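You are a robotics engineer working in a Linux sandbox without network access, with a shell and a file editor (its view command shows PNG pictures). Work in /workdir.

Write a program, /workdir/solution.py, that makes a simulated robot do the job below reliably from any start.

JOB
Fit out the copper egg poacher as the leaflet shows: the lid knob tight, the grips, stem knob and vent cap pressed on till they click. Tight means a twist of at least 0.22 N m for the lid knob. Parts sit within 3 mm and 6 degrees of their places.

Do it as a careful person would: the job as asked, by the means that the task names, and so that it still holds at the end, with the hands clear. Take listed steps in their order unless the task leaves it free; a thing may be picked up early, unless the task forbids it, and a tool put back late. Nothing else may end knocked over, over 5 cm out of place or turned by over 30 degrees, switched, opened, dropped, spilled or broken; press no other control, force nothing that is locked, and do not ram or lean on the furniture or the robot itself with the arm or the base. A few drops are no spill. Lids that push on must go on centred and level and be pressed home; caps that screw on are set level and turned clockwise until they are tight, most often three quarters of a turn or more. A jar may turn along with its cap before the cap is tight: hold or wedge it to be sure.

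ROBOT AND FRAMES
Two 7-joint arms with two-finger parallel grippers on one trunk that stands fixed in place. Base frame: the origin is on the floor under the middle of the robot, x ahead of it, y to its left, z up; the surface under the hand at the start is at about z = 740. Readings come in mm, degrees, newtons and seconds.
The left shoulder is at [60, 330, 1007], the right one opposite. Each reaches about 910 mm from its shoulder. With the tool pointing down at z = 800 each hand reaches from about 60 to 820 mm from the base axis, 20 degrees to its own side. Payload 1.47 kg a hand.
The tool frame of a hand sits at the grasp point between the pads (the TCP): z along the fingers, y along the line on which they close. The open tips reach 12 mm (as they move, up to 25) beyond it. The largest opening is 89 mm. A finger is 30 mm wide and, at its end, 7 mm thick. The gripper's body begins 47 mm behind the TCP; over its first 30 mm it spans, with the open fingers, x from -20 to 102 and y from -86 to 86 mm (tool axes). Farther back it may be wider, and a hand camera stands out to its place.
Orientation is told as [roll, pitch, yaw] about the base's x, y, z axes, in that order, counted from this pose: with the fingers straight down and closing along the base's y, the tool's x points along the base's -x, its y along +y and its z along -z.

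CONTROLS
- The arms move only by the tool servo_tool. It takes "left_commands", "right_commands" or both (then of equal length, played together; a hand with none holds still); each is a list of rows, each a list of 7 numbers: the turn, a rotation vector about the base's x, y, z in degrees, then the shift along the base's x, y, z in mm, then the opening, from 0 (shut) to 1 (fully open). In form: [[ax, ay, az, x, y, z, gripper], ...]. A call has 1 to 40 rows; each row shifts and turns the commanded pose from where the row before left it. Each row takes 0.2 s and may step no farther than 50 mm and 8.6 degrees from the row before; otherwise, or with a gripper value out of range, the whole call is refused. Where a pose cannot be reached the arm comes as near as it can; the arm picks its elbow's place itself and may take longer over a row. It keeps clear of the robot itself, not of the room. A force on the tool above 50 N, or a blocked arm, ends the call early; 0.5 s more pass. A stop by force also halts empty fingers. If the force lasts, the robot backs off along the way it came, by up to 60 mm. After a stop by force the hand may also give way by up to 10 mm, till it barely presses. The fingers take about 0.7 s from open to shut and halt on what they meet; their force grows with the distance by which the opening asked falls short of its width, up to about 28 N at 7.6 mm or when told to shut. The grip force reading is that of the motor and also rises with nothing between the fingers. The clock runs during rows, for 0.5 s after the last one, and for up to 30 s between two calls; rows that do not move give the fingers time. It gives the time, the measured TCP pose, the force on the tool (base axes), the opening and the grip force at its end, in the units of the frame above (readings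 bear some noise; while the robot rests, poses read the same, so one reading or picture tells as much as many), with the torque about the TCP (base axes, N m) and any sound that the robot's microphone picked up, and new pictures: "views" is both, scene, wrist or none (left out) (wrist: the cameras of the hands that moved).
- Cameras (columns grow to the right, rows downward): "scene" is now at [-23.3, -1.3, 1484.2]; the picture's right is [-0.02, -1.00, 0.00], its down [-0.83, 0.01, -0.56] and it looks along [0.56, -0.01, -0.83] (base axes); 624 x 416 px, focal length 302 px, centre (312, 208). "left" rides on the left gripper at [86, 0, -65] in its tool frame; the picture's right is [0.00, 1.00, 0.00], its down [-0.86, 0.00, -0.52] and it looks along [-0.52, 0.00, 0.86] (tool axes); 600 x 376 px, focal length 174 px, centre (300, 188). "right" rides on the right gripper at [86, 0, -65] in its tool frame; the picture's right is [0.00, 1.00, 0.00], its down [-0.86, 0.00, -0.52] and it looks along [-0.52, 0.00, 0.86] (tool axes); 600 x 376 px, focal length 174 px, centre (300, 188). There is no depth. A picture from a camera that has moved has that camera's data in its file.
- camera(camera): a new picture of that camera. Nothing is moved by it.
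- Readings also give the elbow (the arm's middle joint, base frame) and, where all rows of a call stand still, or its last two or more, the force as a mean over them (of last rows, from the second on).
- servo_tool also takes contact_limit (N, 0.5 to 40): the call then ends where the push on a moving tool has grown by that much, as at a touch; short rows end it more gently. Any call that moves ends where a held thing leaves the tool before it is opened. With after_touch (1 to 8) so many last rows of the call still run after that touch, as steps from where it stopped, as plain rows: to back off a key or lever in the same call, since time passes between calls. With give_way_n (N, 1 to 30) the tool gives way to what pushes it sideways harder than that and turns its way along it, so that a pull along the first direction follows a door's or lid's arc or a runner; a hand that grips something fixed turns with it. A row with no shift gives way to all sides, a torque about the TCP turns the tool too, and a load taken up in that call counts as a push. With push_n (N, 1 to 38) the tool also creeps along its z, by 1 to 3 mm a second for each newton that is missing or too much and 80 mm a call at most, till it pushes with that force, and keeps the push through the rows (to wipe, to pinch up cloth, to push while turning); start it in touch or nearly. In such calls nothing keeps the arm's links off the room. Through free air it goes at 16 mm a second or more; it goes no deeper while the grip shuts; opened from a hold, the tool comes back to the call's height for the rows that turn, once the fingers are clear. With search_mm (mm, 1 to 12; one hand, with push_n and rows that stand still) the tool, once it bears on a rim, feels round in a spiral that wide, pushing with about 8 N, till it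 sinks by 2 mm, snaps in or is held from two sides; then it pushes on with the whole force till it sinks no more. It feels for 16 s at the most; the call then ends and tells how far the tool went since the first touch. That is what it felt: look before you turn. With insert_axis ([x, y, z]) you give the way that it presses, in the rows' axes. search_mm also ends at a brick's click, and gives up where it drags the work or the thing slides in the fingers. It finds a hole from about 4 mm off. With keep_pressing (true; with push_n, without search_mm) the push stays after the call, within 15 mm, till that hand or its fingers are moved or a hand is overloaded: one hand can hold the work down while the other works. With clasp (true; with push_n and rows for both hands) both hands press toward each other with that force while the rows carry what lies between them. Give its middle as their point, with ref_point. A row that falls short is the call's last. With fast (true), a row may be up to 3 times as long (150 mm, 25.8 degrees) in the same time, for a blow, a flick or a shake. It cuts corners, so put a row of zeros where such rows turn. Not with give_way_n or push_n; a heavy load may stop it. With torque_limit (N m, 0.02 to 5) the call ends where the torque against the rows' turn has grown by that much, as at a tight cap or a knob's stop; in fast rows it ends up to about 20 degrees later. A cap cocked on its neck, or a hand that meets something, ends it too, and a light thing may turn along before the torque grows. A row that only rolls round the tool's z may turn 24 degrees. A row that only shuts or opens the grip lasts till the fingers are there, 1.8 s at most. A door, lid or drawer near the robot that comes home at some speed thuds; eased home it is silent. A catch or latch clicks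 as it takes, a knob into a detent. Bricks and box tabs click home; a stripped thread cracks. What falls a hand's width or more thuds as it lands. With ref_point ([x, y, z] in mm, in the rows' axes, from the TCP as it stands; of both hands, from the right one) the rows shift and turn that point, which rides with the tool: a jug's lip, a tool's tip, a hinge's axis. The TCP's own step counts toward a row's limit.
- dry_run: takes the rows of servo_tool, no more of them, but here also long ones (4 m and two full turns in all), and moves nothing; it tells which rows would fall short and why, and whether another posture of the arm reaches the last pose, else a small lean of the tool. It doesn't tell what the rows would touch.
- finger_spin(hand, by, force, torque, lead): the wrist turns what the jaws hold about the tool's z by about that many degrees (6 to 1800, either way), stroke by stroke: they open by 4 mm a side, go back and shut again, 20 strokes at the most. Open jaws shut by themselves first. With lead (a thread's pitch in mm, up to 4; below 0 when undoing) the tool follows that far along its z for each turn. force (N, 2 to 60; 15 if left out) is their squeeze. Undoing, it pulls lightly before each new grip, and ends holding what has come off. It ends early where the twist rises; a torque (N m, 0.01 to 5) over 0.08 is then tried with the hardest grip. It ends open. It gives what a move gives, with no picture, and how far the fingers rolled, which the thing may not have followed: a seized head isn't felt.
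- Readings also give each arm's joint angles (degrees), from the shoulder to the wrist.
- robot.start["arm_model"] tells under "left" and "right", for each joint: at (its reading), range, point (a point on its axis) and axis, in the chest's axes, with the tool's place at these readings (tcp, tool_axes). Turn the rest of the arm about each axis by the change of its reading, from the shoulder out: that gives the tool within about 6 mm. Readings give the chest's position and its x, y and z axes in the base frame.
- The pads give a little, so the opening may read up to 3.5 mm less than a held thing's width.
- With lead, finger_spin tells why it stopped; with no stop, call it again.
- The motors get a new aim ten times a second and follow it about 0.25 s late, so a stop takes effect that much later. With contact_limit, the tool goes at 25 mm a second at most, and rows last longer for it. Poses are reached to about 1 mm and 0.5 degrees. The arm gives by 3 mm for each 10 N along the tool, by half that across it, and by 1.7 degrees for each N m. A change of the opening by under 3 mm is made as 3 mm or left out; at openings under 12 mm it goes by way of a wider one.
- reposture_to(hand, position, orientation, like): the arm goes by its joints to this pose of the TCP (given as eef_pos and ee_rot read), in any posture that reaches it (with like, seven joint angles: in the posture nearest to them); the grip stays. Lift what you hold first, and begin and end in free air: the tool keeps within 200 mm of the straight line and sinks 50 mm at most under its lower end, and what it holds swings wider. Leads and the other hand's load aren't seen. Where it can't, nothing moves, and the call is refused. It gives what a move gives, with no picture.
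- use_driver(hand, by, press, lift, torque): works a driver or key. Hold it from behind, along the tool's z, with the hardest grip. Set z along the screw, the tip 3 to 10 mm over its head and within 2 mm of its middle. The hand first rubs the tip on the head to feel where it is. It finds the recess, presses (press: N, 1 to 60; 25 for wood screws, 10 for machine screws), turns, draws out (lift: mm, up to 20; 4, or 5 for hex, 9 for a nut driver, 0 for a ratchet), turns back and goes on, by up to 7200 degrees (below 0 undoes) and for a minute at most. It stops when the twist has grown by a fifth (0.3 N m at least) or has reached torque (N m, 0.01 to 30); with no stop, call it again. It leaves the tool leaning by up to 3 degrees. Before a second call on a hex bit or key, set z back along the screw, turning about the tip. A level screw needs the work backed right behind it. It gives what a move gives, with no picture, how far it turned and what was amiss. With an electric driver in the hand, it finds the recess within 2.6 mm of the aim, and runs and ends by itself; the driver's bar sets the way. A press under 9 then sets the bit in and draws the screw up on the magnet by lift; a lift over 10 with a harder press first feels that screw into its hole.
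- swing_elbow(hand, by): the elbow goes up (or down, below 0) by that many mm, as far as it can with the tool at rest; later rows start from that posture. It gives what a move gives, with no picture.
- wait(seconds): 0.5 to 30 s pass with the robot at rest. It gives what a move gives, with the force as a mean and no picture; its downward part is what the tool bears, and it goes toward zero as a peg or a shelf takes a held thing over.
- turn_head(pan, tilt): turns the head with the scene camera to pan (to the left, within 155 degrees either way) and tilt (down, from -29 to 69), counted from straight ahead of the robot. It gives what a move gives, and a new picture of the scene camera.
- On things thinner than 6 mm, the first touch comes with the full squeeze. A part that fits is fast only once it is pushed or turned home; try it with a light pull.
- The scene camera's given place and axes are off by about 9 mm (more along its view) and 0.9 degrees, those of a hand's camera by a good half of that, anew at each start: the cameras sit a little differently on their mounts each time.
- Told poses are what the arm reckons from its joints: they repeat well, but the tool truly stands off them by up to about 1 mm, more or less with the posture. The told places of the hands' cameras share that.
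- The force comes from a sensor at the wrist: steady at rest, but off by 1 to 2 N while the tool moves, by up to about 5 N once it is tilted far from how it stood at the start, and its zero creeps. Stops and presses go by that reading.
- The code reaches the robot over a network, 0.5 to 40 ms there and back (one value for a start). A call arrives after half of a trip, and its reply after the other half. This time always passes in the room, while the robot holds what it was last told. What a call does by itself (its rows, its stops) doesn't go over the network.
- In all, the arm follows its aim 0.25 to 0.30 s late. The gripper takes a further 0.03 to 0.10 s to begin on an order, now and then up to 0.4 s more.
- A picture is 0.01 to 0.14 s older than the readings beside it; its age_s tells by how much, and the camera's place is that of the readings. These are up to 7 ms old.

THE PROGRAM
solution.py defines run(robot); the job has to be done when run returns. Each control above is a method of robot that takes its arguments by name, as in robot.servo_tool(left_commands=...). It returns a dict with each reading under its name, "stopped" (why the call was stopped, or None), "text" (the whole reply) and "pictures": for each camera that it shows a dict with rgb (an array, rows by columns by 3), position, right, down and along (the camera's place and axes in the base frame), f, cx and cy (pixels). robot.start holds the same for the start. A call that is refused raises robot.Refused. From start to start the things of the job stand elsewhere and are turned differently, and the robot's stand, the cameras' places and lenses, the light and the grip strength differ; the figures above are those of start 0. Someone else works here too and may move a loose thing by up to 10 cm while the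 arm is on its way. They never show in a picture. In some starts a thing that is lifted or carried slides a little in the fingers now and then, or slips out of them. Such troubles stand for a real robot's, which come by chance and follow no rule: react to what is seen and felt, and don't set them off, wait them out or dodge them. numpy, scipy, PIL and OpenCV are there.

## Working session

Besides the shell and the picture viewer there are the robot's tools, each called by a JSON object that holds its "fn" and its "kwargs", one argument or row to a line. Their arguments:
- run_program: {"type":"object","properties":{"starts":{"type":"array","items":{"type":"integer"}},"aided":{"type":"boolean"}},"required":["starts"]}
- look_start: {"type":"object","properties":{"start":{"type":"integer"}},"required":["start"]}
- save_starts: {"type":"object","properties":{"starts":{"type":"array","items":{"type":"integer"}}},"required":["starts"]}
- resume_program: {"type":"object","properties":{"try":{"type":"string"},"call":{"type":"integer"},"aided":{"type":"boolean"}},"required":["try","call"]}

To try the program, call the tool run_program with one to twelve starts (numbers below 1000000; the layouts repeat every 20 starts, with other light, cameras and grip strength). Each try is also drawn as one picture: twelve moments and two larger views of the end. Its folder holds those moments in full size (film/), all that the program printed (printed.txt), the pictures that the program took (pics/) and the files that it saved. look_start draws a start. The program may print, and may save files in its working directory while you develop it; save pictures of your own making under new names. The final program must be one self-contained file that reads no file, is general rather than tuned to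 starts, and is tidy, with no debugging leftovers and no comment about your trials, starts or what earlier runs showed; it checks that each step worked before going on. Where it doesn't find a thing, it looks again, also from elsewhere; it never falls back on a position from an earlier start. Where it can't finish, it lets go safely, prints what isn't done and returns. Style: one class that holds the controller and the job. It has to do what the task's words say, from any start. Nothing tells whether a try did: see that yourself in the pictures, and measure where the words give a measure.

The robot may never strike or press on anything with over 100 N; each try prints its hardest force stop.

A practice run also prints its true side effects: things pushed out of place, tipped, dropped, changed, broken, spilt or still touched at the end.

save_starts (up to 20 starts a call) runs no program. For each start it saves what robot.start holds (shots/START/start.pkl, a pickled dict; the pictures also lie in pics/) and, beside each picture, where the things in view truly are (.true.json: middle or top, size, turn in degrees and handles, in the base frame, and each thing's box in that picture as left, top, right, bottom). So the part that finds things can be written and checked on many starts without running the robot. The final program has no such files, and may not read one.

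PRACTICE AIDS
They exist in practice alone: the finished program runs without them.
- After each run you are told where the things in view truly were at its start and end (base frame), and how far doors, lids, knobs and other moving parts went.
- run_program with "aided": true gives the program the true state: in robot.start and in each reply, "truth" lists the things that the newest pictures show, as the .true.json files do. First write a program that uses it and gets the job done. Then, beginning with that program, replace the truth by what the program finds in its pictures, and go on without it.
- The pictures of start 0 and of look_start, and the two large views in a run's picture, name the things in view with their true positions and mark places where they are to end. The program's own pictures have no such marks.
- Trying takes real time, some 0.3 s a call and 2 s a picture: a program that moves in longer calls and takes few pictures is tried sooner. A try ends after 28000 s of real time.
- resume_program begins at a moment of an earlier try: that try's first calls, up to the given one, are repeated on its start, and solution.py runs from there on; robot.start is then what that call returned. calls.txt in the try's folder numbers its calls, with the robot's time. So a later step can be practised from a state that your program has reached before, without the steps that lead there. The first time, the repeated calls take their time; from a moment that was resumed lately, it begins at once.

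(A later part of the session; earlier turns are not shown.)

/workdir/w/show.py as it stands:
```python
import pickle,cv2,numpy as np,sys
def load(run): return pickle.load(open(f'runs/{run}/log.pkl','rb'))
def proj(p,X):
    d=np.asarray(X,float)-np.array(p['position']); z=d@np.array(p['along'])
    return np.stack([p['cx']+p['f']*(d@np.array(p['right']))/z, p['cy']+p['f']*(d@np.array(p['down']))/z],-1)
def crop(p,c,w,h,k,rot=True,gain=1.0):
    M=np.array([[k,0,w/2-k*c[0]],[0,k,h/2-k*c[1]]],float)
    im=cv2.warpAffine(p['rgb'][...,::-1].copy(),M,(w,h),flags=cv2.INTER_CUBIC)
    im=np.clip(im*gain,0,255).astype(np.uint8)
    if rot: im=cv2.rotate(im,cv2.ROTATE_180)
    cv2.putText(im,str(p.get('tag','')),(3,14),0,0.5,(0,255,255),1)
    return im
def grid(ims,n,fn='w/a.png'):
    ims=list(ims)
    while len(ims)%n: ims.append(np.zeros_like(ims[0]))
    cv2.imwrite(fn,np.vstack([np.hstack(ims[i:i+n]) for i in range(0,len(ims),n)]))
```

View /workdir/w/a.png

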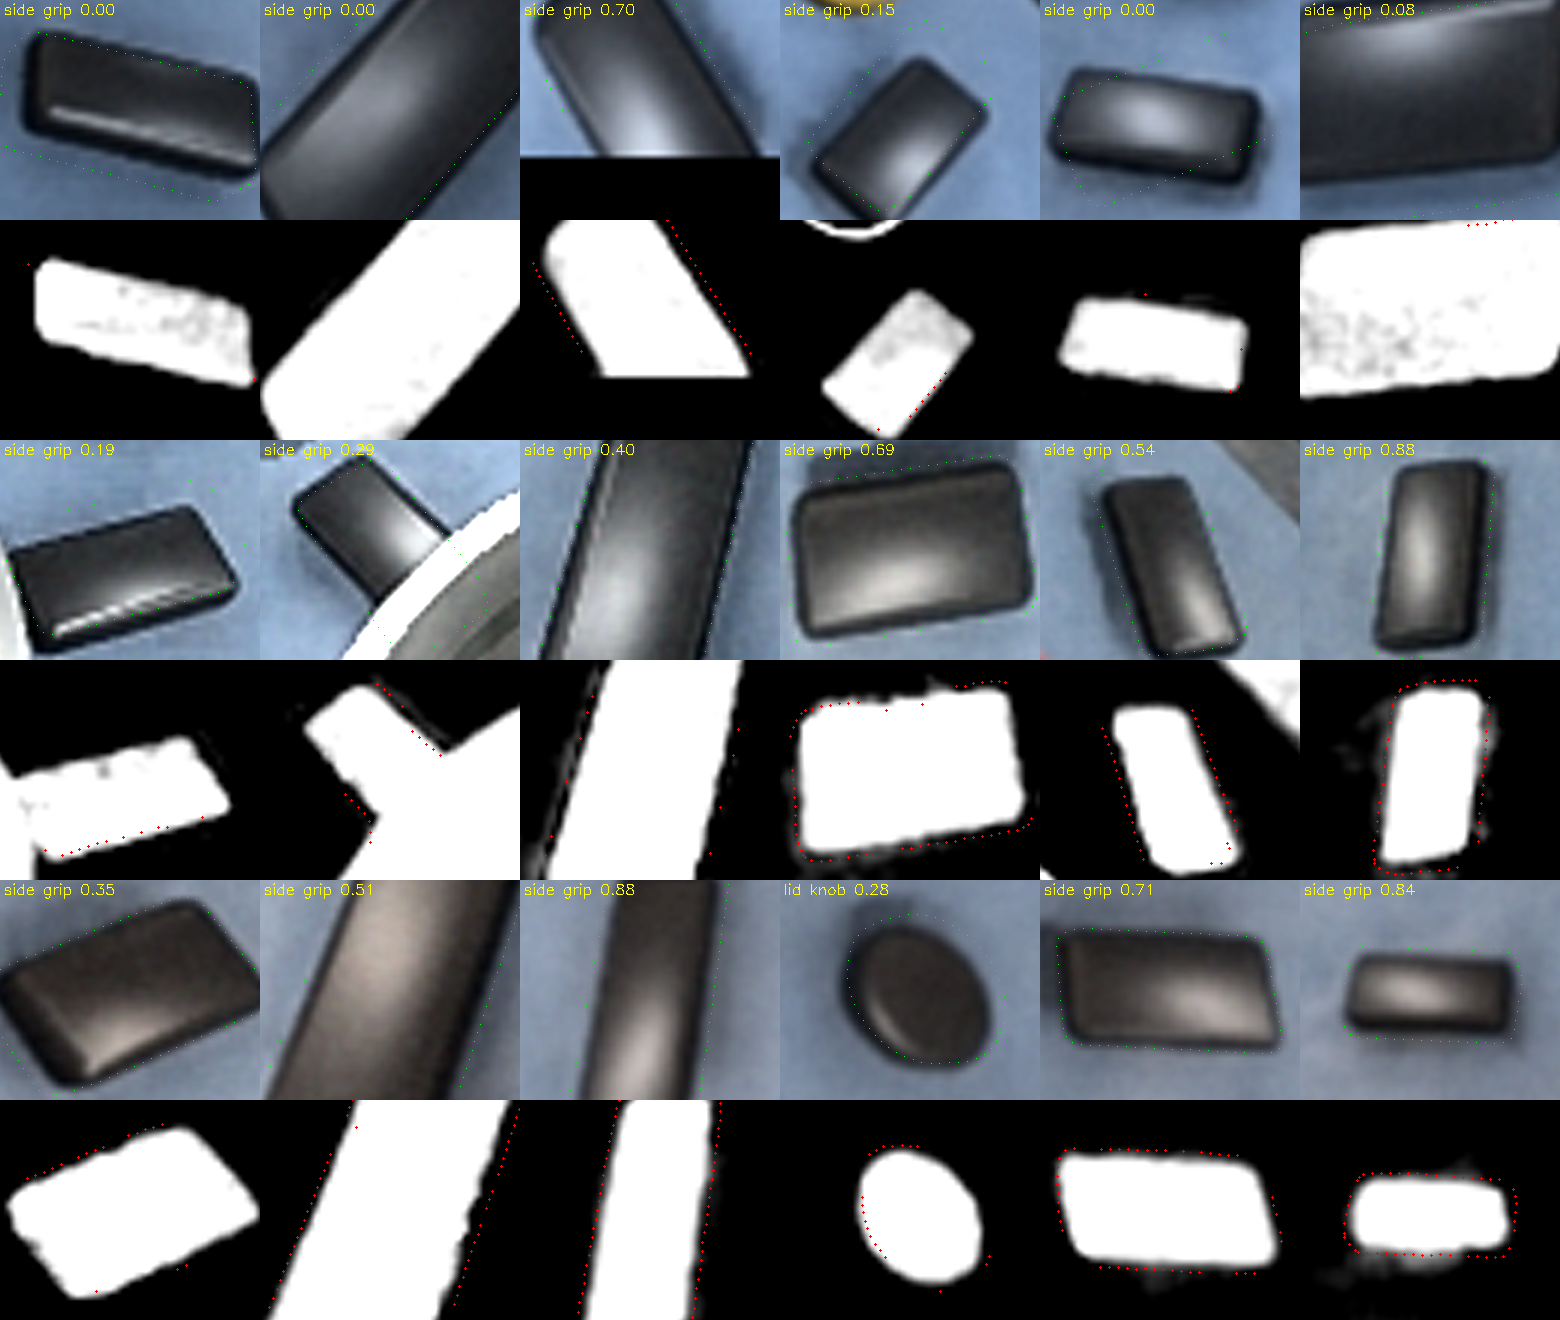

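```bash
cd /workdir; ls; ls src w runs; cat src/00_head.py
```

```text
pics
runs
shots
solution.py
src
start0
w
runs:
002_start0
003_start4
004_start4
005_start4
006_start4
007_start4
008_start4
009_start4
010_start4
011_start4
012_start4
013_start4
014_start4
015_start4
016_start0
016_start9
017_start4
018_start101
018_start102
018_start103
018_start105
018_start106
018_start107
018_start108
018_start110
018_start111
018_start112

src:
00_head.py
10_motion.py
20_vision.py

w:
a.png
b.png
ba1.py
ba2.py
base.py
base2.py
dev_collect.py
dev_x.py
geo.py
kin.py
lay.py
m0.png
m1.png
m2.png
m3.png
mount4.pkl
off.py
ov.py
p.sh
shelf.pkl
show.py
t.py
"""Fits out the copper egg poacher as its leaflet shows.

Lengths are in mm and angles in degrees, in the robot's base frame.  A thing's
pose is (x, y, z of its underside, yaw).
"""
import math
from types import SimpleNamespace as Record

import cv2
import numpy as np
from scipy.ndimage import gaussian_filter1d, map_coordinates
from scipy.optimize import least_squares
from scipy.spatial.transform import Rotation

SIDES = {"left": 1, "right": -1}
TABLE = 740.0
FULL_OPEN = 88.8
UP = np.array([0.0, 0.0, 1.0])
FINGERS_DOWN = np.diag([-1.0, 1.0, -1.0])


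def wrap(angle, period=360.0):
    return (angle + period / 2) % period - period / 2


def heading(angle):
    return np.array([math.cos(math.radians(angle)), math.sin(math.radians(angle)), 0.0])


def bearing(vector):
    return math.degrees(math.atan2(vector[1], vector[0]))


def apart(a, b):
    return math.hypot(a[0] - b[0], a[1] - b[1])


def tool_axes(yaw, pitch=0.0, roll=0.0):
    return Rotation.from_euler("xyz", [roll, pitch, yaw], degrees=True).as_matrix() @ FINGERS_DOWN


def placed(points, pose):
    """Points of a thing's own frame in the base frame."""
    c, s, _ = heading(pose[3])
    return np.asarray(points, float) @ np.array([[c, s, 0], [-s, c, 0], [0, 0, 1]]) + pose[:3]


def fingertip(opening):
    """How far the fingertips reach beyond the TCP: the linkage swings them forward as it shuts."""
    return math.sqrt(55 ** 2 - (opening / 2 - 9) ** 2) - 30


def hand_outline(opening):
    """Points on the outside of a hand, in its tool frame."""
    tip, half = fingertip(opening), opening / 2
    finger = [(0, 0), (0, 7), (15, 7), (16, 13), (30, 13), (38, 21), (47, 31), (56, 41), (75, 41)]
    points = [(x, side * (half + out), tip - back)
              for side in (-1, 1) for back, out in finger for x in (-16, 0, 16)]
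    points += [(x, y, -47) for x in (-20, 10, 40, 70, 102) for y in (-46, -15, 15, 46)]
    points += [(x, y, z) for x in (-42, 30, 106) for y in (-50, 0, 50) for z in (-80, -130)]
    points += [(*50 * heading(a)[:2], z) for a in range(0, 360, 45) for z in (-190, -260)]
    return np.array(points, float)


def ramp(values, zero, one):
    return np.clip((values - zero) / (one - zero), 0.0, 1.0)


def rings(*circles, at=(0.0, 0.0), count=72):
    """Points on level circles, each given by its radius and height."""
    a = np.linspace(0, 2 * math.pi, count, endpoint=False)
    return np.vstack([np.c_[at[0] + r * np.cos(a), at[1] + r * np.sin(a), np.full(count, z)] for r, z in circles])


def box(xs, ys, zs):
    return np.array([(x, y, z) for x in xs for y in ys for z in zs], float)


def outline(colour, points, hole=False):
    """A convex piece of a thing whose edge shows in a picture where that colour ends."""
    return Record(colour=colour, points=points, hole=hole)


def kind(name, colour, spot, body, posts, marks=(), period=0, count=1):
    """What a sort of thing looks like.

    spot: a height, and the radii of a ring of its colour and of a ring around it.
    body, marks: its outlines that don't, and that do, show how it is turned.
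    posts: upright cylinders (x, y, top, radius) that cover it.
    """
    return Record(name=name, colour=colour, spot=spot, body=list(body), marks=list(marks), period=period,
                  posts=np.array(posts, float), count=count)


GRIP_SHAPE = np.vstack([rings((4.0, 0), (4.0, 12), (3.1, 14.1), (1.0, 15), at=(x, y), count=12)
                        for x in (-10, 10) for y in (-24, 24)])
HOLES = [48.2 * heading(a) for a in (45, 135, 225, 315)]
LUG, LUG_TOP, LEDGE, LID_SEAT, VENT = 111.0, 54.0, 42.0, 60.0, 42.0
LEAFLET = Record(width=420.0, top=262.0, depth=195.0, lean=math.radians(30), margin=5.0)

PAN = kind("pan", "grey", (66, 0, 86, 98, 107), [outline("grey", rings((91.2, 66)))],
           [(0, 0, 66, 93)] + [(x, y, 69, 19) for x in (-LUG, LUG) for y in (-15, 15)],
           [outline("grey", box((85 * s, 122.8 * s), (-23.5, 23.5), (51, 54))) for s in (-1, 1)], period=180)
GRIP = kind("side grip", "grey", (12, 0, 12, 35, 42), [], [(0, y, 15, 18) for y in (-14, 0, 14)],
            [outline("grey", GRIP_SHAPE)], period=180, count=2)
RACK = kind("rack", "grey", (2, 75, 81, 88, 96), [outline("grey", rings((83.6, 0), (83.6, 2)))],
            [(0, 0, 2, 84), (0, 0, 24, 7)],
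            [outline("grey", rings((24.6, 1), at=hole, count=48), hole=True) for hole in HOLES], period=90)
STEM_KNOB = kind("stem knob", "blue", (9, 0, 8, 15, 21),
                 [outline("blue", rings((10, 0), (10, 12), (9.4, 13.4), (8, 14)))], [(0, 0, 14, 10)])
CUP = kind("egg cup", "grey", (24, 0, 26, 33, 40), [outline("grey", rings((28, 23.4), (28, 25.5)))],
           [(0, 0, 26, 28), (25, 0, 42, 8)], [outline("grey", box((23.5, 26.5), (-7, 7), (25, 42)))],
           period=360, count=4)
LID = kind("lid", "copper", (12, 15, 75, 97, 106),
           [outline("grey", rings((91.5, 6.8))), outline("copper", rings((83, 7.5)))],
           [(0, 0, 10, 92), (0, 0, 18, 75), (0, 0, 24, 50), (0, 0, 44, 7), (VENT, 0, 31, 4)],
           [outline("grey", rings((3, 30.5), at=(VENT, 0), count=24))], period=360)
COLLAR = kind("collar", "yellow", (8, 10, 19, 26, 32), [outline("yellow", rings((21, 0), (21, 8.5), (20.5, 9)))],
              [(0, 0, 9, 21)])
LID_KNOB = kind("lid knob", "grey", (20, 0, 15, 25, 32),
                [outline("grey", rings((11, 0), (17, 12), (17, 23), (16.1, 25.1), (14, 26)))], [(0, 0, 26, 17)])
VENT_CAP = kind("vent cap", "red", (9, 0, 6, 13, 19),
                [outline("red", rings((7.5, 0), (7.5, 12), (6.9, 13.4), (5.5, 14)))], [(0, 0, 14, 8)])
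KINDS = (PAN, LID, RACK, CUP, GRIP, LID_KNOB, COLLAR, STEM_KNOB, VENT_CAP)
```

```bash
cd /workdir; cat src/10_motion.py
```

```text
class PoacherJob:
    """The controller of the robot and the job."""

    def __init__(self, robot):
        self.robot = robot
        self.now = robot.start
        self.arms = {hand: self.read_arm(hand) for hand in SIDES}
        self.opening = {hand: min(FULL_OPEN, self.width(hand)) for hand in SIDES}
        self.mounts = {camera: np.zeros(6) for camera in ("scene", *SIDES)}
        self.things = []
        self.table = self.leaflet = None
        self.table_colour = {}
        self.held = {hand: None for hand in SIDES}

    # ------------------------------------------------------------------ readings

    def tcp(self, hand):
        return np.array(self.now[hand + "_eef_pos"], float)

    def yaw(self, hand):
        return self.now[hand + "_ee_rot"][2]

    def axes(self, hand):
        roll, pitch, yaw = self.now[hand + "_ee_rot"]
        return tool_axes(yaw, pitch, roll)

    def width(self, hand):
        return self.now[hand + "_grip_width"]

    def joints(self, hand):
        return np.array(self.now[hand + "_joint angles"], float)

    # ---------------------------------------------------------------- kinematics

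    def read_arm(self, hand):
        model = self.robot.start["arm_model"][hand]
        chest = np.array(self.robot.start["chest position"])
        axis = np.array(model["axis"])
        axis /= np.linalg.norm(axis, axis=1)[:, None]
        return Record(at=np.array(model["at"]), axis=axis, point=np.array(model["point"]) + chest,
                      cross=np.array([np.cross(np.eye(3), a) for a in axis]), range=np.array(model["range"]),
                      tcp=np.array(model["tcp"]) + chest, tool=np.array(model["tool_axes"]).T)

    def forward(self, hand, joints):
        """The TCP, the tool's axes, and a point and the axis of each joint."""
        arm = self.arms[hand]
        turn, shift, points, axes = np.eye(3), np.zeros(3), [], []
        for axis, point, cross, angle in zip(arm.axis, arm.point, arm.cross, np.radians(joints - arm.at)):
            points.append(turn @ point + shift)
            axes.append(turn @ axis)
            step = np.eye(3) + math.sin(angle) * cross + (1 - math.cos(angle)) * cross @ cross
            shift = shift + turn @ (point - step @ point)
            turn = turn @ step
        return turn @ arm.tcp + shift, turn @ arm.tool, np.array(points), np.array(axes)

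    def posture(self, hand, place, yaw, pitch=0.0, roll_limit=150.0):
        """Joint angles for a pose with the elbow straight up, or None if it isn't well within reach."""
        arm, side, goal = self.arms[hand], SIDES[hand], tool_axes(yaw, pitch)
        azimuth = bearing(place - arm.point[0])
        joints = np.array([-side * azimuth, 0, 0, 130, 0, 45, wrap(side * (yaw - azimuth) - 180)])
        moving = [0, 1, 3, 4, 5, 6]
        for _ in range(25):
            tcp, tool, points, axes = self.forward(hand, joints)
            error = np.r_[place - tcp, 150 * np.cross(tool.T, goal.T).sum(0)]
            if np.abs(error).max() < 0.2:
                joints[6] = wrap(joints[6])
                within = np.all((joints >= arm.range[:, 0]) & (joints <= arm.range[:, 1]))
                return joints if within and 38 <= joints[3] <= 177 and abs(joints[6]) <= roll_limit else None
            jacobian = np.radians(np.vstack([np.cross(axes, tcp - points).T, 300 * axes.T]))[:, moving]
            step = np.linalg.solve(jacobian.T @ jacobian + 1e-3 * np.eye(6), jacobian.T @ error)
            joints[moving] += step * min(1.0, 25 / np.abs(step).max())
        return None

    # ----------------------------------------------------------------- clearance

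    def links(self, hand, joints):
        """Spheres (x, y, z, radius) that cover an arm from its foot to its hand."""
        tcp, tool, points, _ = self.forward(hand, joints)
        foot = np.r_[points[0][:2], TABLE]
        chain = [(foot, points[0], 70), (points[0], points[3], 75), (points[3], points[5], 60),
                 (points[6], tcp + tool @ [25, 0, -50], 90)]
        return np.array([np.r_[a + share * (b - a), radius]
                         for a, b, radius in chain for share in np.linspace(0, 1, 6)])

    def room(self, points, skip=()):
        """How far each point is from the leaflet and from the things on the table."""
        gaps = np.full(len(points), 500.0)
        posts = [np.c_[placed(thing.kind.posts[:, :3], thing.pose), thing.kind.posts[:, 3]]
                 for thing in self.things if not any(thing is other for other in skip)]
        if posts:
            posts = np.vstack(posts)
            offset = points[:, None] - posts[:, :3]
            gaps = np.maximum(np.hypot(offset[..., 0], offset[..., 1]) - posts[:, 3], offset[..., 2]).min(1)
        if self.leaflet is not None:
            offset = points - self.leaflet[:3]
            behind, across = offset @ heading(self.leaflet[3]), offset @ heading(self.leaflet[3] + 90)
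            before = offset[:, 2] * math.sin(LEAFLET.lean) - behind * math.cos(LEAFLET.lean)
            outside = [np.abs(across) - LEAFLET.width / 2, offset[:, 2] - LEAFLET.top, before, behind - LEAFLET.depth]
            gaps = np.minimum(gaps, np.max(outside, 0) - LEAFLET.margin)
        return gaps

    def clearance(self, hand, joints, opening=None, skip=()):
        """The least gap between an arm, with what it holds, and everything else."""
        tcp, tool, _, _ = self.forward(hand, joints)
        outline = hand_outline(self.opening[hand] if opening is None else opening)
        load = self.held[hand]
        if load is not None:
            outline, skip = np.vstack([outline, load.outline]), (*skip, load.thing)
        outline = tcp + outline @ tool.T
        own = self.links(hand, joints)
        other = next(self.links(name, self.joints(name)) for name in SIDES if name != hand)
        spheres = np.vstack([own[:6], other])
        to_arms = np.linalg.norm(outline[:, None] - spheres[:, :3], axis=2) - spheres[:, 3]
        between = np.linalg.norm(own[6:18, None, :3] - other[:, :3], axis=2) - own[6:18, 3:] - other[:, 3]
        forearm = self.room(own[12:18, :3], skip) - own[12:18, 3]
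        return min(self.room(outline, skip).min(), to_arms.min(), between.min(), forearm.min())

    # -------------------------------------------------------------------- motion

    def servo(self, hand, shift=(0, 0, 0), turn=(0, 0, 0), opening=None, step=20.0, rest=0, **options):
        """Shifts and turns a hand in even rows; tells why the robot stopped, if it did."""
        if opening is not None:
            self.opening[hand] = opening
        grip = min(1.0, self.opening[hand] / FULL_OPEN)
        count = max(1, math.ceil(np.linalg.norm(shift) / step), math.ceil(np.linalg.norm(turn) / 8))
        row = [*(float(value) / count for value in (*turn, *shift)), grip]
        rows = [row] * count + [[0.0] * 6 + [grip]] * rest
        self.now = self.robot.servo_tool(**{hand + "_commands": rows}, **options)
        return self.now["stopped"]

    def settle(self, hand, place, yaw, pitch=0.0, within=0.3):
        """Takes out what is left of the hand's error by small corrections."""
        for _ in range(6):
            shift = place - self.tcp(hand)
            turn = Rotation.from_matrix(tool_axes(yaw, pitch) @ self.axes(hand).T).as_rotvec(degrees=True)
            if math.hypot(shift[0], shift[1]) <= within and abs(shift[2]) < 1 and np.abs(turn).max() < 0.4:
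                return
            if self.servo(hand, shift, turn, rest=1):
                raise RuntimeError(f"the {hand} hand was stopped: {self.now['stopped']}")

    def swing(self, hand, joints):
        """Goes to a posture by the joints."""
        tcp, tool, _, _ = self.forward(hand, joints)
        orientation = Rotation.from_matrix(tool @ FINGERS_DOWN).as_euler("xyz", degrees=True)
        self.now = self.robot.reposture_to(hand=hand, position=tcp.tolist(), orientation=orientation.tolist(),
                                           like=joints.tolist())
        if self.now["stopped"]:
            raise RuntimeError(f"the {hand} arm was stopped: {self.now['stopped']}")

    def way_is_clear(self, hand, stations, skip):
        """Whether the arm keeps its distance all along a chain of postures."""
        first, last = (self.clearance(hand, stations[i], skip=skip) for i in (0, -1))
        start, goal = (self.forward(hand, stations[i])[0] for i in (0, -1))
        for a, b in zip(stations, stations[1:]):
            length = np.linalg.norm(self.forward(hand, a)[0] - self.forward(hand, b)[0])
            for share in np.linspace(0, 1, 3 + int(length / 30 + abs(a[6] - b[6]) / 15))[1:]:
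                joints = a + share * (b - a)
                tcp = self.forward(hand, joints)[0]
                needed = min(18.0, first - 2 + apart(tcp, start) / 4, last - 2 + apart(tcp, goal) / 4)
                if self.clearance(hand, joints, skip=skip) < needed or tcp[2] < min(start[2], goal[2]) - 15:
                    return False
        return True

    def travel(self, hand, place, yaw, pitch=0.0, skip=()):
        """Goes through free air to a pose, by the lowest way that is clear."""
        goal = self.posture(hand, place, yaw, pitch, roll_limit=172)
        if goal is None:
            raise RuntimeError(f"the {hand} hand can't reach {np.round(place)}")
        here, start, shoulder = self.tcp(hand), self.joints(hand), self.arms[hand].point[0]

        def station(over, height, like, reach=690.0):
            """The posture at a height over a point, drawn within the arm's reach."""
            azimuth = bearing(over - shoulder)
            spot = shoulder + np.clip(apart(over, shoulder), 250, reach) * heading(azimuth)
            joints = self.posture(hand, np.r_[spot[:2], height], azimuth + 180)
            return None if joints is None else np.r_[joints[:6], like[6]]

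        routes = [[]]
        for height in (850, 880, 910, 940, 980, 1080):
            for reach in (690, 560, 430):
                rise = station(here, max(height, here[2]), start, reach)
                fall = station(place, max(height, place[2]), goal, reach)
                routes += [[rise], [fall], [rise, fall]]
        for route in routes:
            if all(joints is not None for joints in route) and self.way_is_clear(hand, [start, *route, goal], skip):
                for joints in (*route, goal):
                    if np.abs(joints - self.joints(hand)).max() > 0.3:
                        self.swing(hand, joints)
                return
        raise RuntimeError(f"there is no clear way for the {hand} hand")

    def park(self, hand):
        """Takes an arm out of the way of the other one and of the head camera."""
        place = self.arms[hand].point[0] + [240, 70 * SIDES[hand], 70]
        if np.linalg.norm(self.tcp(hand) - place) > 20:
            self.travel(hand, place, 120 * SIDES[hand])
```

```bash
cd /workdir; cat src/20_vision.py; cat w/off.py; cat w/lay.py; cat w/dev_collect.py
```

```text
    # ------------------------------------------------------------------ pictures

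    def snap(self, camera):
        return self.develop(camera, self.robot.camera(camera=camera)["pictures"][camera])

    def develop(self, camera, picture):
        """A picture with its camera, its colours against the table's, and the part that the hand hides."""
        left, _, right = np.linalg.svd([picture["right"], picture["down"], picture["along"]])
        view = Record(camera=camera, rgb=picture["rgb"].astype(np.float32), f=picture["f"], axes=left @ right,
                      origin=np.array(picture["position"], float),
                      centre=np.array([picture["cx"], picture["cy"]]) - 0.5)
        view.open = np.ones(view.rgb.shape[:2], np.uint8)
        if camera in SIDES:
            self.mask_hand(view)
        logs = np.log(cv2.GaussianBlur(view.rgb, (0, 0), 0.7) + 8)
        pixels, seen = self.pixels(view, box(range(150, 900, 10), range(-600, 600, 10), [TABLE]))
        samples = logs[tuple(pixels[seen].round().astype(int).T[::-1])]
        bluish = samples[(samples[:, 2] - samples[:, 0] > 0.13) & (samples[:, 2] - samples[:, 1] > 0.05)]
        if len(bluish) >= 60 or camera not in self.table_colour:
            self.table_colour[camera] = np.median(np.c_[bluish[:, ::2] - bluish[:, 1:2], bluish[:, 1]], 0)
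        red, blue, light = (logs[..., 0] - logs[..., 1], logs[..., 2] - logs[..., 1], logs[..., 1])
        red, blue, light = (values - float(usual) for values, usual in zip((red, blue, light), self.table_colour[camera]))
        warm = red - blue
        vivid = ramp(warm, 0.6, 0.9)
        hue = np.degrees(np.arctan2(-blue - 0.1, red - 0.1))
        view.light = light
        view.colours = {
            "table": 1 - ramp(np.maximum(np.abs(warm + 0.03) - 0.03, np.abs(red + blue)), 0.1, 0.22),
            "grey": ramp(warm, 0.08, 0.24) * (1 - vivid),
            "white": ramp(warm, 0.08, 0.24) * ramp(light, 0.0, 0.35),
            "blue": ramp(-warm, 0.15, 0.5),
            "red": vivid * ramp(hue, 30, 18),
            "copper": vivid * ramp(hue, 15, 27) * ramp(hue, 66, 56),
            "yellow": vivid * ramp(hue, 52, 64),
        }
        return view

    def mask_hand(self, view):
        hand = view.camera
        half, tip = self.width(hand) / 2, fingertip(self.width(hand))
        pieces = [piece * [1, side, 1] for side in (-1, 1) for piece in (
            box((-15, 15), (half, half + 13), (tip, tip - 38)),
            np.vstack([box((-18, 18), (half - 2, half + 22), [tip - 34]), box((-22, 22), (5, half + 44), [-50])]))]
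        if self.held[hand] is not None:
            pieces.append(self.held[hand].outline)
        margin = 3 if self.mounts[hand].any() else 18
        view.fingers = view.open
        for number, piece in enumerate(pieces):
            if number == 4:
                view.open = view.fingers.copy()
            hull = cv2.convexHull(self.project(view, self.tcp(hand) + piece @ self.axes(hand).T).astype(np.int32))
            cv2.fillConvexPoly(view.open, hull, 0)
            cv2.polylines(view.open, [hull], True, 0, 2 * margin)

    def lens(self, view, mount=None):
        """Where a camera truly is and how it is turned, given how it sits on its mount."""
        mount = self.mounts[view.camera] if mount is None else mount
        return view.origin + mount[:3] @ view.axes, cv2.Rodrigues(np.radians(mount[3:]))[0] @ view.axes

    def project(self, view, points, mount=None):
        origin, axes = self.lens(view, mount)
        local = (points - origin) @ axes.T
        return view.centre + view.f * local[..., :2] / np.maximum(local[..., 2:], 1.0)

    def pixels(self, view, points):
        pixels = self.project(view, points)
        return pixels, self.shown(view.open, pixels)

    @staticmethod
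    def shown(mask, pixels):
        corner = np.array(mask.shape[::-1]) - 4
        columns, rows = np.moveaxis(np.clip(pixels, 0, corner).astype(int), -1, 0)
        return np.all((pixels > 3) & (pixels < corner), -1) & (mask[rows, columns] > 0)

    @staticmethod
    def sample(image, pixels):
        return map_coordinates(image, [pixels[..., 1], pixels[..., 0]], order=1, mode="nearest")

    # --------------------------------------------------------------- model fitting

    def trace(self, view, shape, pose, others=()):
        """Points round a shape's outline in a picture: in its own frame, in pixels, and their normals."""
        corners = self.project(view, placed(shape.points, pose))
        hull = cv2.convexHull(corners.astype(np.float32), returnPoints=False)[:, 0]
        sides = corners[np.roll(hull, -1)] - corners[hull]
        lengths = np.maximum(np.linalg.norm(sides, axis=1), 1e-9)
        along = np.linspace(0, lengths.sum(), int(np.clip(lengths.sum() / 1.5, 16, 240)), endpoint=False)
        side = np.searchsorted(np.cumsum(lengths), along, side="right")
        share = ((along - np.cumsum(lengths)[side]) / lengths[side] + 1)[:, None]
        points = shape.points[hull[side]] * (1 - share) + shape.points[np.roll(hull, -1)[side]] * share
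        pixels = self.project(view, placed(points, pose))
        normals = (sides / lengths[:, None])[side] @ [[0, -1], [1, 0]]
        keep = self.shown(view.open, pixels)
        for other in others:
            if other is not shape and other.colour == shape.colour and not (other.hole or shape.hole):
                cover = cv2.convexHull(self.project(view, placed(other.points, pose)).astype(np.float32))[:, 0]
                outward = (np.roll(cover, -1, 0) - cover) @ [[0, -1], [1, 0]]
                outward /= np.maximum(np.linalg.norm(outward, axis=1), 1e-9)[:, None]
                keep &= (pixels @ outward.T - (cover * outward).sum(1)).max(1) > 1.0
        return points[keep], pixels[keep], normals[keep] * (-1 if shape.hole else 1)

    def match(self, view, shapes, pose, window):
        """Pairs the outlines of a thing with the nearest edges in a picture."""
        offsets = np.arange(-window - 3, window + 3.01, 0.25)
        pairs, sought = [(np.zeros((0, 3)), np.zeros((0, 2)), np.zeros((0, 2)))], 0
        for shape in shapes:
            points, pixels, normals = self.trace(view, shape, pose, shapes)
            if not len(points):
                continue
            across = pixels[:, None] + offsets[:, None] * normals[:, None]
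            profile = np.stack([self.sample(view.rgb[..., c], across) for c in range(3)], -1)
            steep = 4 * np.linalg.norm(gaussian_filter1d(profile, 2.5, axis=1, order=1), axis=-1)
            if shape.colour is None:
                steep[:, np.abs(offsets) > window] = 0
                good = steep.max(1) > 3
            else:
                fall = -4 * gaussian_filter1d(self.sample(view.colours[shape.colour], across), 3, axis=1, order=1)
                fall[:, np.abs(offsets) > window] = 0
                good = fall.max(1) > 0.12
                steep[np.abs(offsets - offsets[fall.argmax(1)][:, None]) > 1.5] = 0
            peak = np.clip(steep.argmax(1), 1, len(offsets) - 2)
            before, top, after = (steep[np.arange(len(peak)), peak + k] for k in (-1, 0, 1))
            good &= (before > 0) & (after > 0)
            offset = offsets[peak] + 0.125 * (before - after) / np.minimum(before - 2 * top + after, -1e-6)
            pairs.append((points[good], normals[good], (pixels + offset[:, None] * normals)[good]))
            sought += len(points)
        points, normals, edges = (np.vstack(column) for column in zip(*pairs))
        return Record(view=view, points=points, normals=normals, edges=edges, sought=sought)

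    def misfit(self, match, pose, mount=None):
        return ((self.project(match.view, placed(match.points, pose), mount) - match.edges) * match.normals).sum(1)

    def fit(self, views, shapes, pose, windows=(4, 2, 1.5), free=(1, 1, 0, 1)):
        """Moves a thing's model onto its edges; gives the pose and the share of the outline that bears it out."""
        pose, free = np.array(pose, float), np.array(free, float)
        start = pose.copy()
        for window in windows:
            matches = [self.match(view, shapes, pose, window) for view in views]
            if sum(len(match.points) for match in matches) < 8:
                return start, 0.0

            def residuals(change):
                return np.concatenate([self.misfit(match, start + free * change[:4]) + change[4] for match in matches]
                                      + [change * [0.02, 0.02, 0.1, 0.02, 1.0]])

            change = least_squares(residuals, np.r_[pose - start, 0], loss="soft_l1" if window > 2 else "cauchy",
                                   f_scale=0.2 * window, ftol=1e-4).x
            pose = start + free * change[:4]
        borne_out = np.sum(np.abs(residuals(change)[:-5]) < 0.8)
        return pose, borne_out / max(sum(match.sought for match in matches), 16)

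    def find_turn(self, views, what, pose):
        """Tries all turns of a thing for the one at which its marks stand out best."""
        def evidence(yaw):
            total = 0.0
            for view in views:
                for mark in what.marks:
                    _, pixels, normals = self.trace(view, mark, np.r_[pose[:3], yaw], what.body)
                    colour = view.colours[mark.colour]
                    total += np.sum(self.sample(colour, pixels - 1.5 * normals)
                                    - self.sample(colour, pixels + 2 * normals))
            return total

        return np.r_[pose[:3], max(np.arange(0.0, what.period, 6.0), key=evidence)]

    def locate(self, views, what, pose, lift=False):
        """The pose of a thing that lies about there, turned any way."""
        windows = (9, 4, 2, 1.5) if what.spot[2] > 50 else (5, 3, 2, 1.5)
        if what.body:
            pose, _ = self.fit(views, what.body, pose, windows[:2], free=(1, 1, lift, 0))
            windows = windows[1:]
        if what.period:
            pose = self.find_turn(views, what, pose)
        return self.fit(views, what.body + what.marks, pose, windows, (1, 1, lift, what.period > 0))

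    # ----------------------------------------------------------------- detection

    def on_table(self, points, inset=0.0):
        offset = points[..., :2] - self.table.centre
        return np.all(np.abs(offset @ self.table.axes.T) < self.table.half - inset, -1)

    def spots(self, view, what):
        """Places on the table where a patch of a thing's colour and size stands alone."""
        height, *radii = what.spot
        cell = radii[-1] / 7
        reach = np.abs(self.table.axes.T) @ self.table.half + radii[-1]
        low, high = self.table.centre - reach, self.table.centre + reach
        if view.camera in SIDES:
            span = 1.3 * (view.origin[2] - TABLE) + 60
            low, high = np.maximum(low, view.origin[:2] - span), np.minimum(high, view.origin[:2] + span)
        columns, rows = (np.arange(a, max(b, a + 20 * cell), cell) for a, b in zip(low, high))
        origin, axes = self.lens(view)
        lens = np.array([[view.f, 0, view.centre[0]], [0, view.f, view.centre[1]], [0, 0, 1]])
        plane = np.c_[[cell, 0, 0], [0, cell, 0], np.r_[low, TABLE + height] - origin]
        plan = cv2.warpPerspective(view.colours[what.colour] * view.open, lens @ axes @ plane, (len(columns), len(rows)),
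                                   flags=cv2.INTER_LINEAR | cv2.WARP_INVERSE_MAP)
        distance = cell * np.hypot(*np.mgrid[-7:8, -7:8])
        inner, outer = ((distance >= a) & (distance <= b) for a, b in (radii[:2], radii[2:]))
        score = cv2.GaussianBlur(cv2.filter2D(plan, -1, inner / inner.sum() - outer / outer.sum()), (0, 0), 0.7)
        peaks = np.argwhere((score > 0.3) & (score == cv2.dilate(score, np.ones((7, 7), np.uint8))))
        found = []
        for row, column in sorted(peaks.tolist(), key=lambda peak: -score[peak[0], peak[1]]):
            place = np.array([columns[column], rows[row], TABLE, 0.0])
            pixels, seen = self.pixels(view, placed(rings((radii[2], height), (radii[3], height), count=24), place))
            if (self.on_table(place, 5) and seen.mean() > 0.55 and (place[:3] - origin) @ axes[2] > 0
                    and self.sample(view.colours["table"], pixels[seen]).mean() > 0.35):
                found.append(place)
        return found[:what.count + 5]

    def detect(self, view, kinds=KINDS):
        """The loose things that a picture shows on the table."""
        found = []
        for what in kinds:
            for spot in self.spots(view, what):
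                if any(other.score > 0.75 and self.overlap(other, spot) for other in found):
                    continue
                inside = self.project(view, placed(rings((what.spot[2] * 0.8, what.spot[0]), count=24), spot))
                darker, lighter = np.percentile(self.sample(view.light, inside), [25, 75])
                if what in (GRIP, LID_KNOB) and darker > -0.35 or what is CUP and lighter < -0.5:
                    continue
                pose, score = self.locate([view], what, spot, lift=True)
                if score > 0.45 and apart(pose, spot) < what.spot[2] + 8 and abs(pose[2] - TABLE) < 30:
                    found.append(Record(kind=what, pose=pose, score=score, view=view))
        found.sort(key=lambda thing: -thing.score - thing.kind.spot[2] / 400)
        kept = []
        for thing in found:
            if not any(self.overlap(other, thing.pose) or self.overlap(thing, other.pose) for other in kept):
                kept.append(thing)
        return kept

    @staticmethod
    def overlap(thing, place):
        posts = placed(thing.kind.posts[:, :3], thing.pose)
        return bool(np.any(np.hypot(*(posts[:, :2] - place[:2]).T) < thing.kind.posts[:, 3] + 4))

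    def find_table(self, view):
        """The table's top, as the rectangle round the largest patch of its colour."""
        patch = cv2.morphologyEx(((view.colours["table"] > 0.5) & (view.light > -0.6)).astype(np.uint8),
                                 cv2.MORPH_OPEN, np.ones((7, 7), np.uint8))
        contour = max(cv2.findContours(patch, cv2.RETR_EXTERNAL, cv2.CHAIN_APPROX_SIMPLE)[0], key=cv2.contourArea)
        origin, axes = self.lens(view)
        rays = np.c_[(contour[:, 0] - view.centre) / view.f, np.ones(len(contour))] @ axes
        corners = origin + rays * (TABLE - origin[2]) / np.minimum(rays[:, 2:], -0.1)
        centre, size, angle = cv2.minAreaRect(corners[:, :2].astype(np.float32))
        self.table = Record(centre=np.array(centre), half=np.array(size) / 2,
                            axes=np.array([heading(angle)[:2], heading(angle + 90)[:2]]))

    def find_leaflet(self, view):
        """The middle of the leaflet's foot, and the way that it leans."""
        back = LEAFLET.top * math.tan(LEAFLET.lean)
        half = LEAFLET.width / 2
        sheet = np.array([(0, -half, 0), (0, half, 0), (back, half, LEAFLET.top), (back, -half, LEAFLET.top)])
        shares = np.linspace(0, 1, 10, endpoint=False)[:, None, None]
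        border = (sheet + shares * (np.roll(sheet, -1, 0) - sheet)).reshape(-1, 3)
        middle = sheet.mean(0)
        white = cv2.GaussianBlur(view.colours["white"], (0, 0), 2)
        feet = box(range(350, 1150, 14), range(-500, 500, 16), [TABLE])
        feet = feet[self.on_table(feet)]
        tries = []
        for yaw in range(-40, 41, 5):
            inner, outer = (self.project(view, feet[:, None] + placed(middle + scale * (border - middle), [0, 0, 0, yaw]))
                            for scale in (0.92, 1.1))
            score = (self.sample(white, inner) - self.sample(white, outer)).mean(1)
            tries.append((score.max(), yaw, score.argmax()))
        score, yaw, foot = max(tries)
        pose, borne_out = self.fit([view], [outline("white", sheet)], np.r_[feet[foot], yaw], (6, 4, 2))
        self.leaflet = pose if score > 0.3 and borne_out > 0.25 else None
        return score, borne_out

    def calibrate(self, camera, sightings, things_move=True):
        """Finds how a camera sits on its mount, from the things that its pictures show."""
        things = list({id(thing): thing for thing, _ in sightings}.values())
        number = {id(thing): k for k, thing in enumerate(things)}
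        starts = np.array([thing.pose for thing in things])
        free = np.array([1, 1, 0, 1]) * things_move
        matches = [(number[id(thing)], self.match(seen.view, thing.kind.body + thing.kind.marks, seen.pose, 1.5))
                   for thing, seen in sightings]
        values = np.r_[self.mounts[camera], np.zeros(4 * len(things))]

        def residuals(values):
            poses = starts + free * values[6:].reshape(-1, 4)
            return np.concatenate([self.misfit(match, poses[k], values[:6]) for k, match in matches]
                                  + [values[:6] * ([0.05] * 3 + [0.5] * 3), values[6:] * 0.01])

        for loss, scale in (("soft_l1", 1.0), ("cauchy", 0.4), ("cauchy", 0.3)):
            values = least_squares(residuals, values, loss=loss, f_scale=scale, ftol=1e-4).x
            self.mounts[camera] = values[:6]
            poses = starts + free * values[6:].reshape(-1, 4)
            matches = [(k, self.match(match.view, things[k].kind.body + things[k].kind.marks, poses[k], 2))
                       for k, match in matches]
        for thing, pose in zip(things, poses):
            thing.pose = pose
        return np.median(np.abs(residuals(values)))

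import sys,glob,pickle,time,types,os; sys.path.insert(0,'w')
from show import crop,grid
from lay import truth
exec(''.join(open(f).read() for f in sorted(glob.glob('src/[0-9]*.py'))))
np.set_printoptions(suppress=True,precision=2,linewidth=200)
NAMES={'copper pan':PAN,'cup rack':RACK,'egg cup':CUP,'copper lid':LID,'brass knob collar':COLLAR,'side grip':GRIP,'stem knob':STEM_KNOB,'lid knob':LID_KNOB,'vent cap':VENT_CAP}
def load(run):
    d=glob.glob('runs/'+run+'*')[0]; L=pickle.load(open(d+'/log.pkl','rb'))
    k=int(d.split('start')[1]); s=pickle.load(open(f'shots/{k%20}/start.pkl','rb'))
    j=PoacherJob(types.SimpleNamespace(start=s)); return j,L,k
def dev(j,p):
    j.now=p['state']; return j.develop(p['cam'],p)
def terr(T,what,pose):
    c=[t for t in T if NAMES.get(t['name']) is what]
    if not c: return np.full(3,99.)
    t=min(c,key=lambda t:apart(t['centre'],pose))
    return np.r_[pose[:2]-t['centre'][:2],wrap(pose[3]-t['yaw'],what.period) if what.period else 0]
def draw(j,v,items,c=None,k=1,w=600,h=376,tag='',rot=True,gain=1.0):
    c=v.centre if c is None else (j.project(v,np.array(c[:3],float)) if len(c)>2 else np.array(c))
    rgb=v.rgb*(0.6+0.4*v.open[...,None])
    im=crop(dict(rgb=rgb.astype(np.uint8),tag=''),c,w,h,k,rot=False,gain=gain)
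    for shapes,pose in items:
        for s in shapes:
            _,px,_=j.trace(v,s,pose,shapes)
            for q in (px-c)*k+[w/2,h/2]:
                if 0<=q[0]<w-1 and 0<=q[1]<h-1: im[int(round(q[1])),int(round(q[0]))]=(0,255,0)
    if rot and v.camera!='scene': im=cv2.rotate(im,cv2.ROTATE_180)
    cv2.putText(im,tag,(3,14),0,0.5,(0,255,255),1); return im
import json,glob,pickle,numpy as np
def truth(k):
    T={}
    for f in sorted(glob.glob(f'/workdir/shots/{k}/pics/*.true.json')):
        for t in json.load(open(f))['things']:
            T[(t['name'],tuple(t['centre']))]=t
    return list(T.values())
if __name__=='__main__':
  for k in range(20):
    print(k,' '.join('%s(%d,%d,%d)'%(t['name'].split()[-1] if t['name']!='stem knob' else 'stem',t['centre'][0],t['centre'][1],t['yaw']) for t in sorted(truth(k),key=lambda t:t['name'])))
    s=pickle.load(open(f'shots/{k}/start.pkl','rb')); print('    ',s['left_eef_pos'],s['left_ee_rot'],s['right_eef_pos'],s['right_ee_rot'],s['head pan, tilt'],s['pictures']['scene']['f'],s['pictures']['left']['f'],s['pictures']['right']['f'], s['chest position'])

LEAFLET = Record(width=420.0, top=265.0, depth=195.0, lean=math.radians(30), margin=12.0)
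import pickle
def run(robot):
    j = PoacherJob(robot); log = []
    def snap(cam, tag):
        o = robot.camera(camera=cam); pic = dict(o['pictures'][cam]); pic.update(tag=tag, cam=cam, truth=o.get('truth'), state={k: v for k, v in j.now.items() if k not in ('pictures', 'arm_model', 'truth')}); log.append(pic); return pic
    for h in SIDES: j.park(h)
    T = {t['name']: t for t in snap('scene', 'scene')['truth']}
    if 'leaflet' in T:
        t = T['leaflet']; a = t['yaw'] + 90; j.leaflet = np.r_[np.array(t['centre'][:2]) - 96 * heading(a)[:2], TABLE, a]
    pan = np.array(T['copper pan']['centre'])
    for h, s in SIDES.items():
        sh = j.arms[h].point[0]
        for tag, p, rolls in (('half', np.array([pan[0] - 70, pan[1] + 290 * s, 1000]), (-135, -45, 45, 135)), ('pan', np.array([pan[0] - 30, pan[1], 930]), (120, 0, -120))):
            az = bearing(p - sh); p[:2] = (sh + min(apart(p, sh), 640) * heading(az))[:2]
            for r in rolls:
                j.travel(h, p, az + 180 + s * r); snap(h, f'{h}-{tag}{r}')
        j.park(h)
    pickle.dump(log, open('log.pkl', 'wb'))
```

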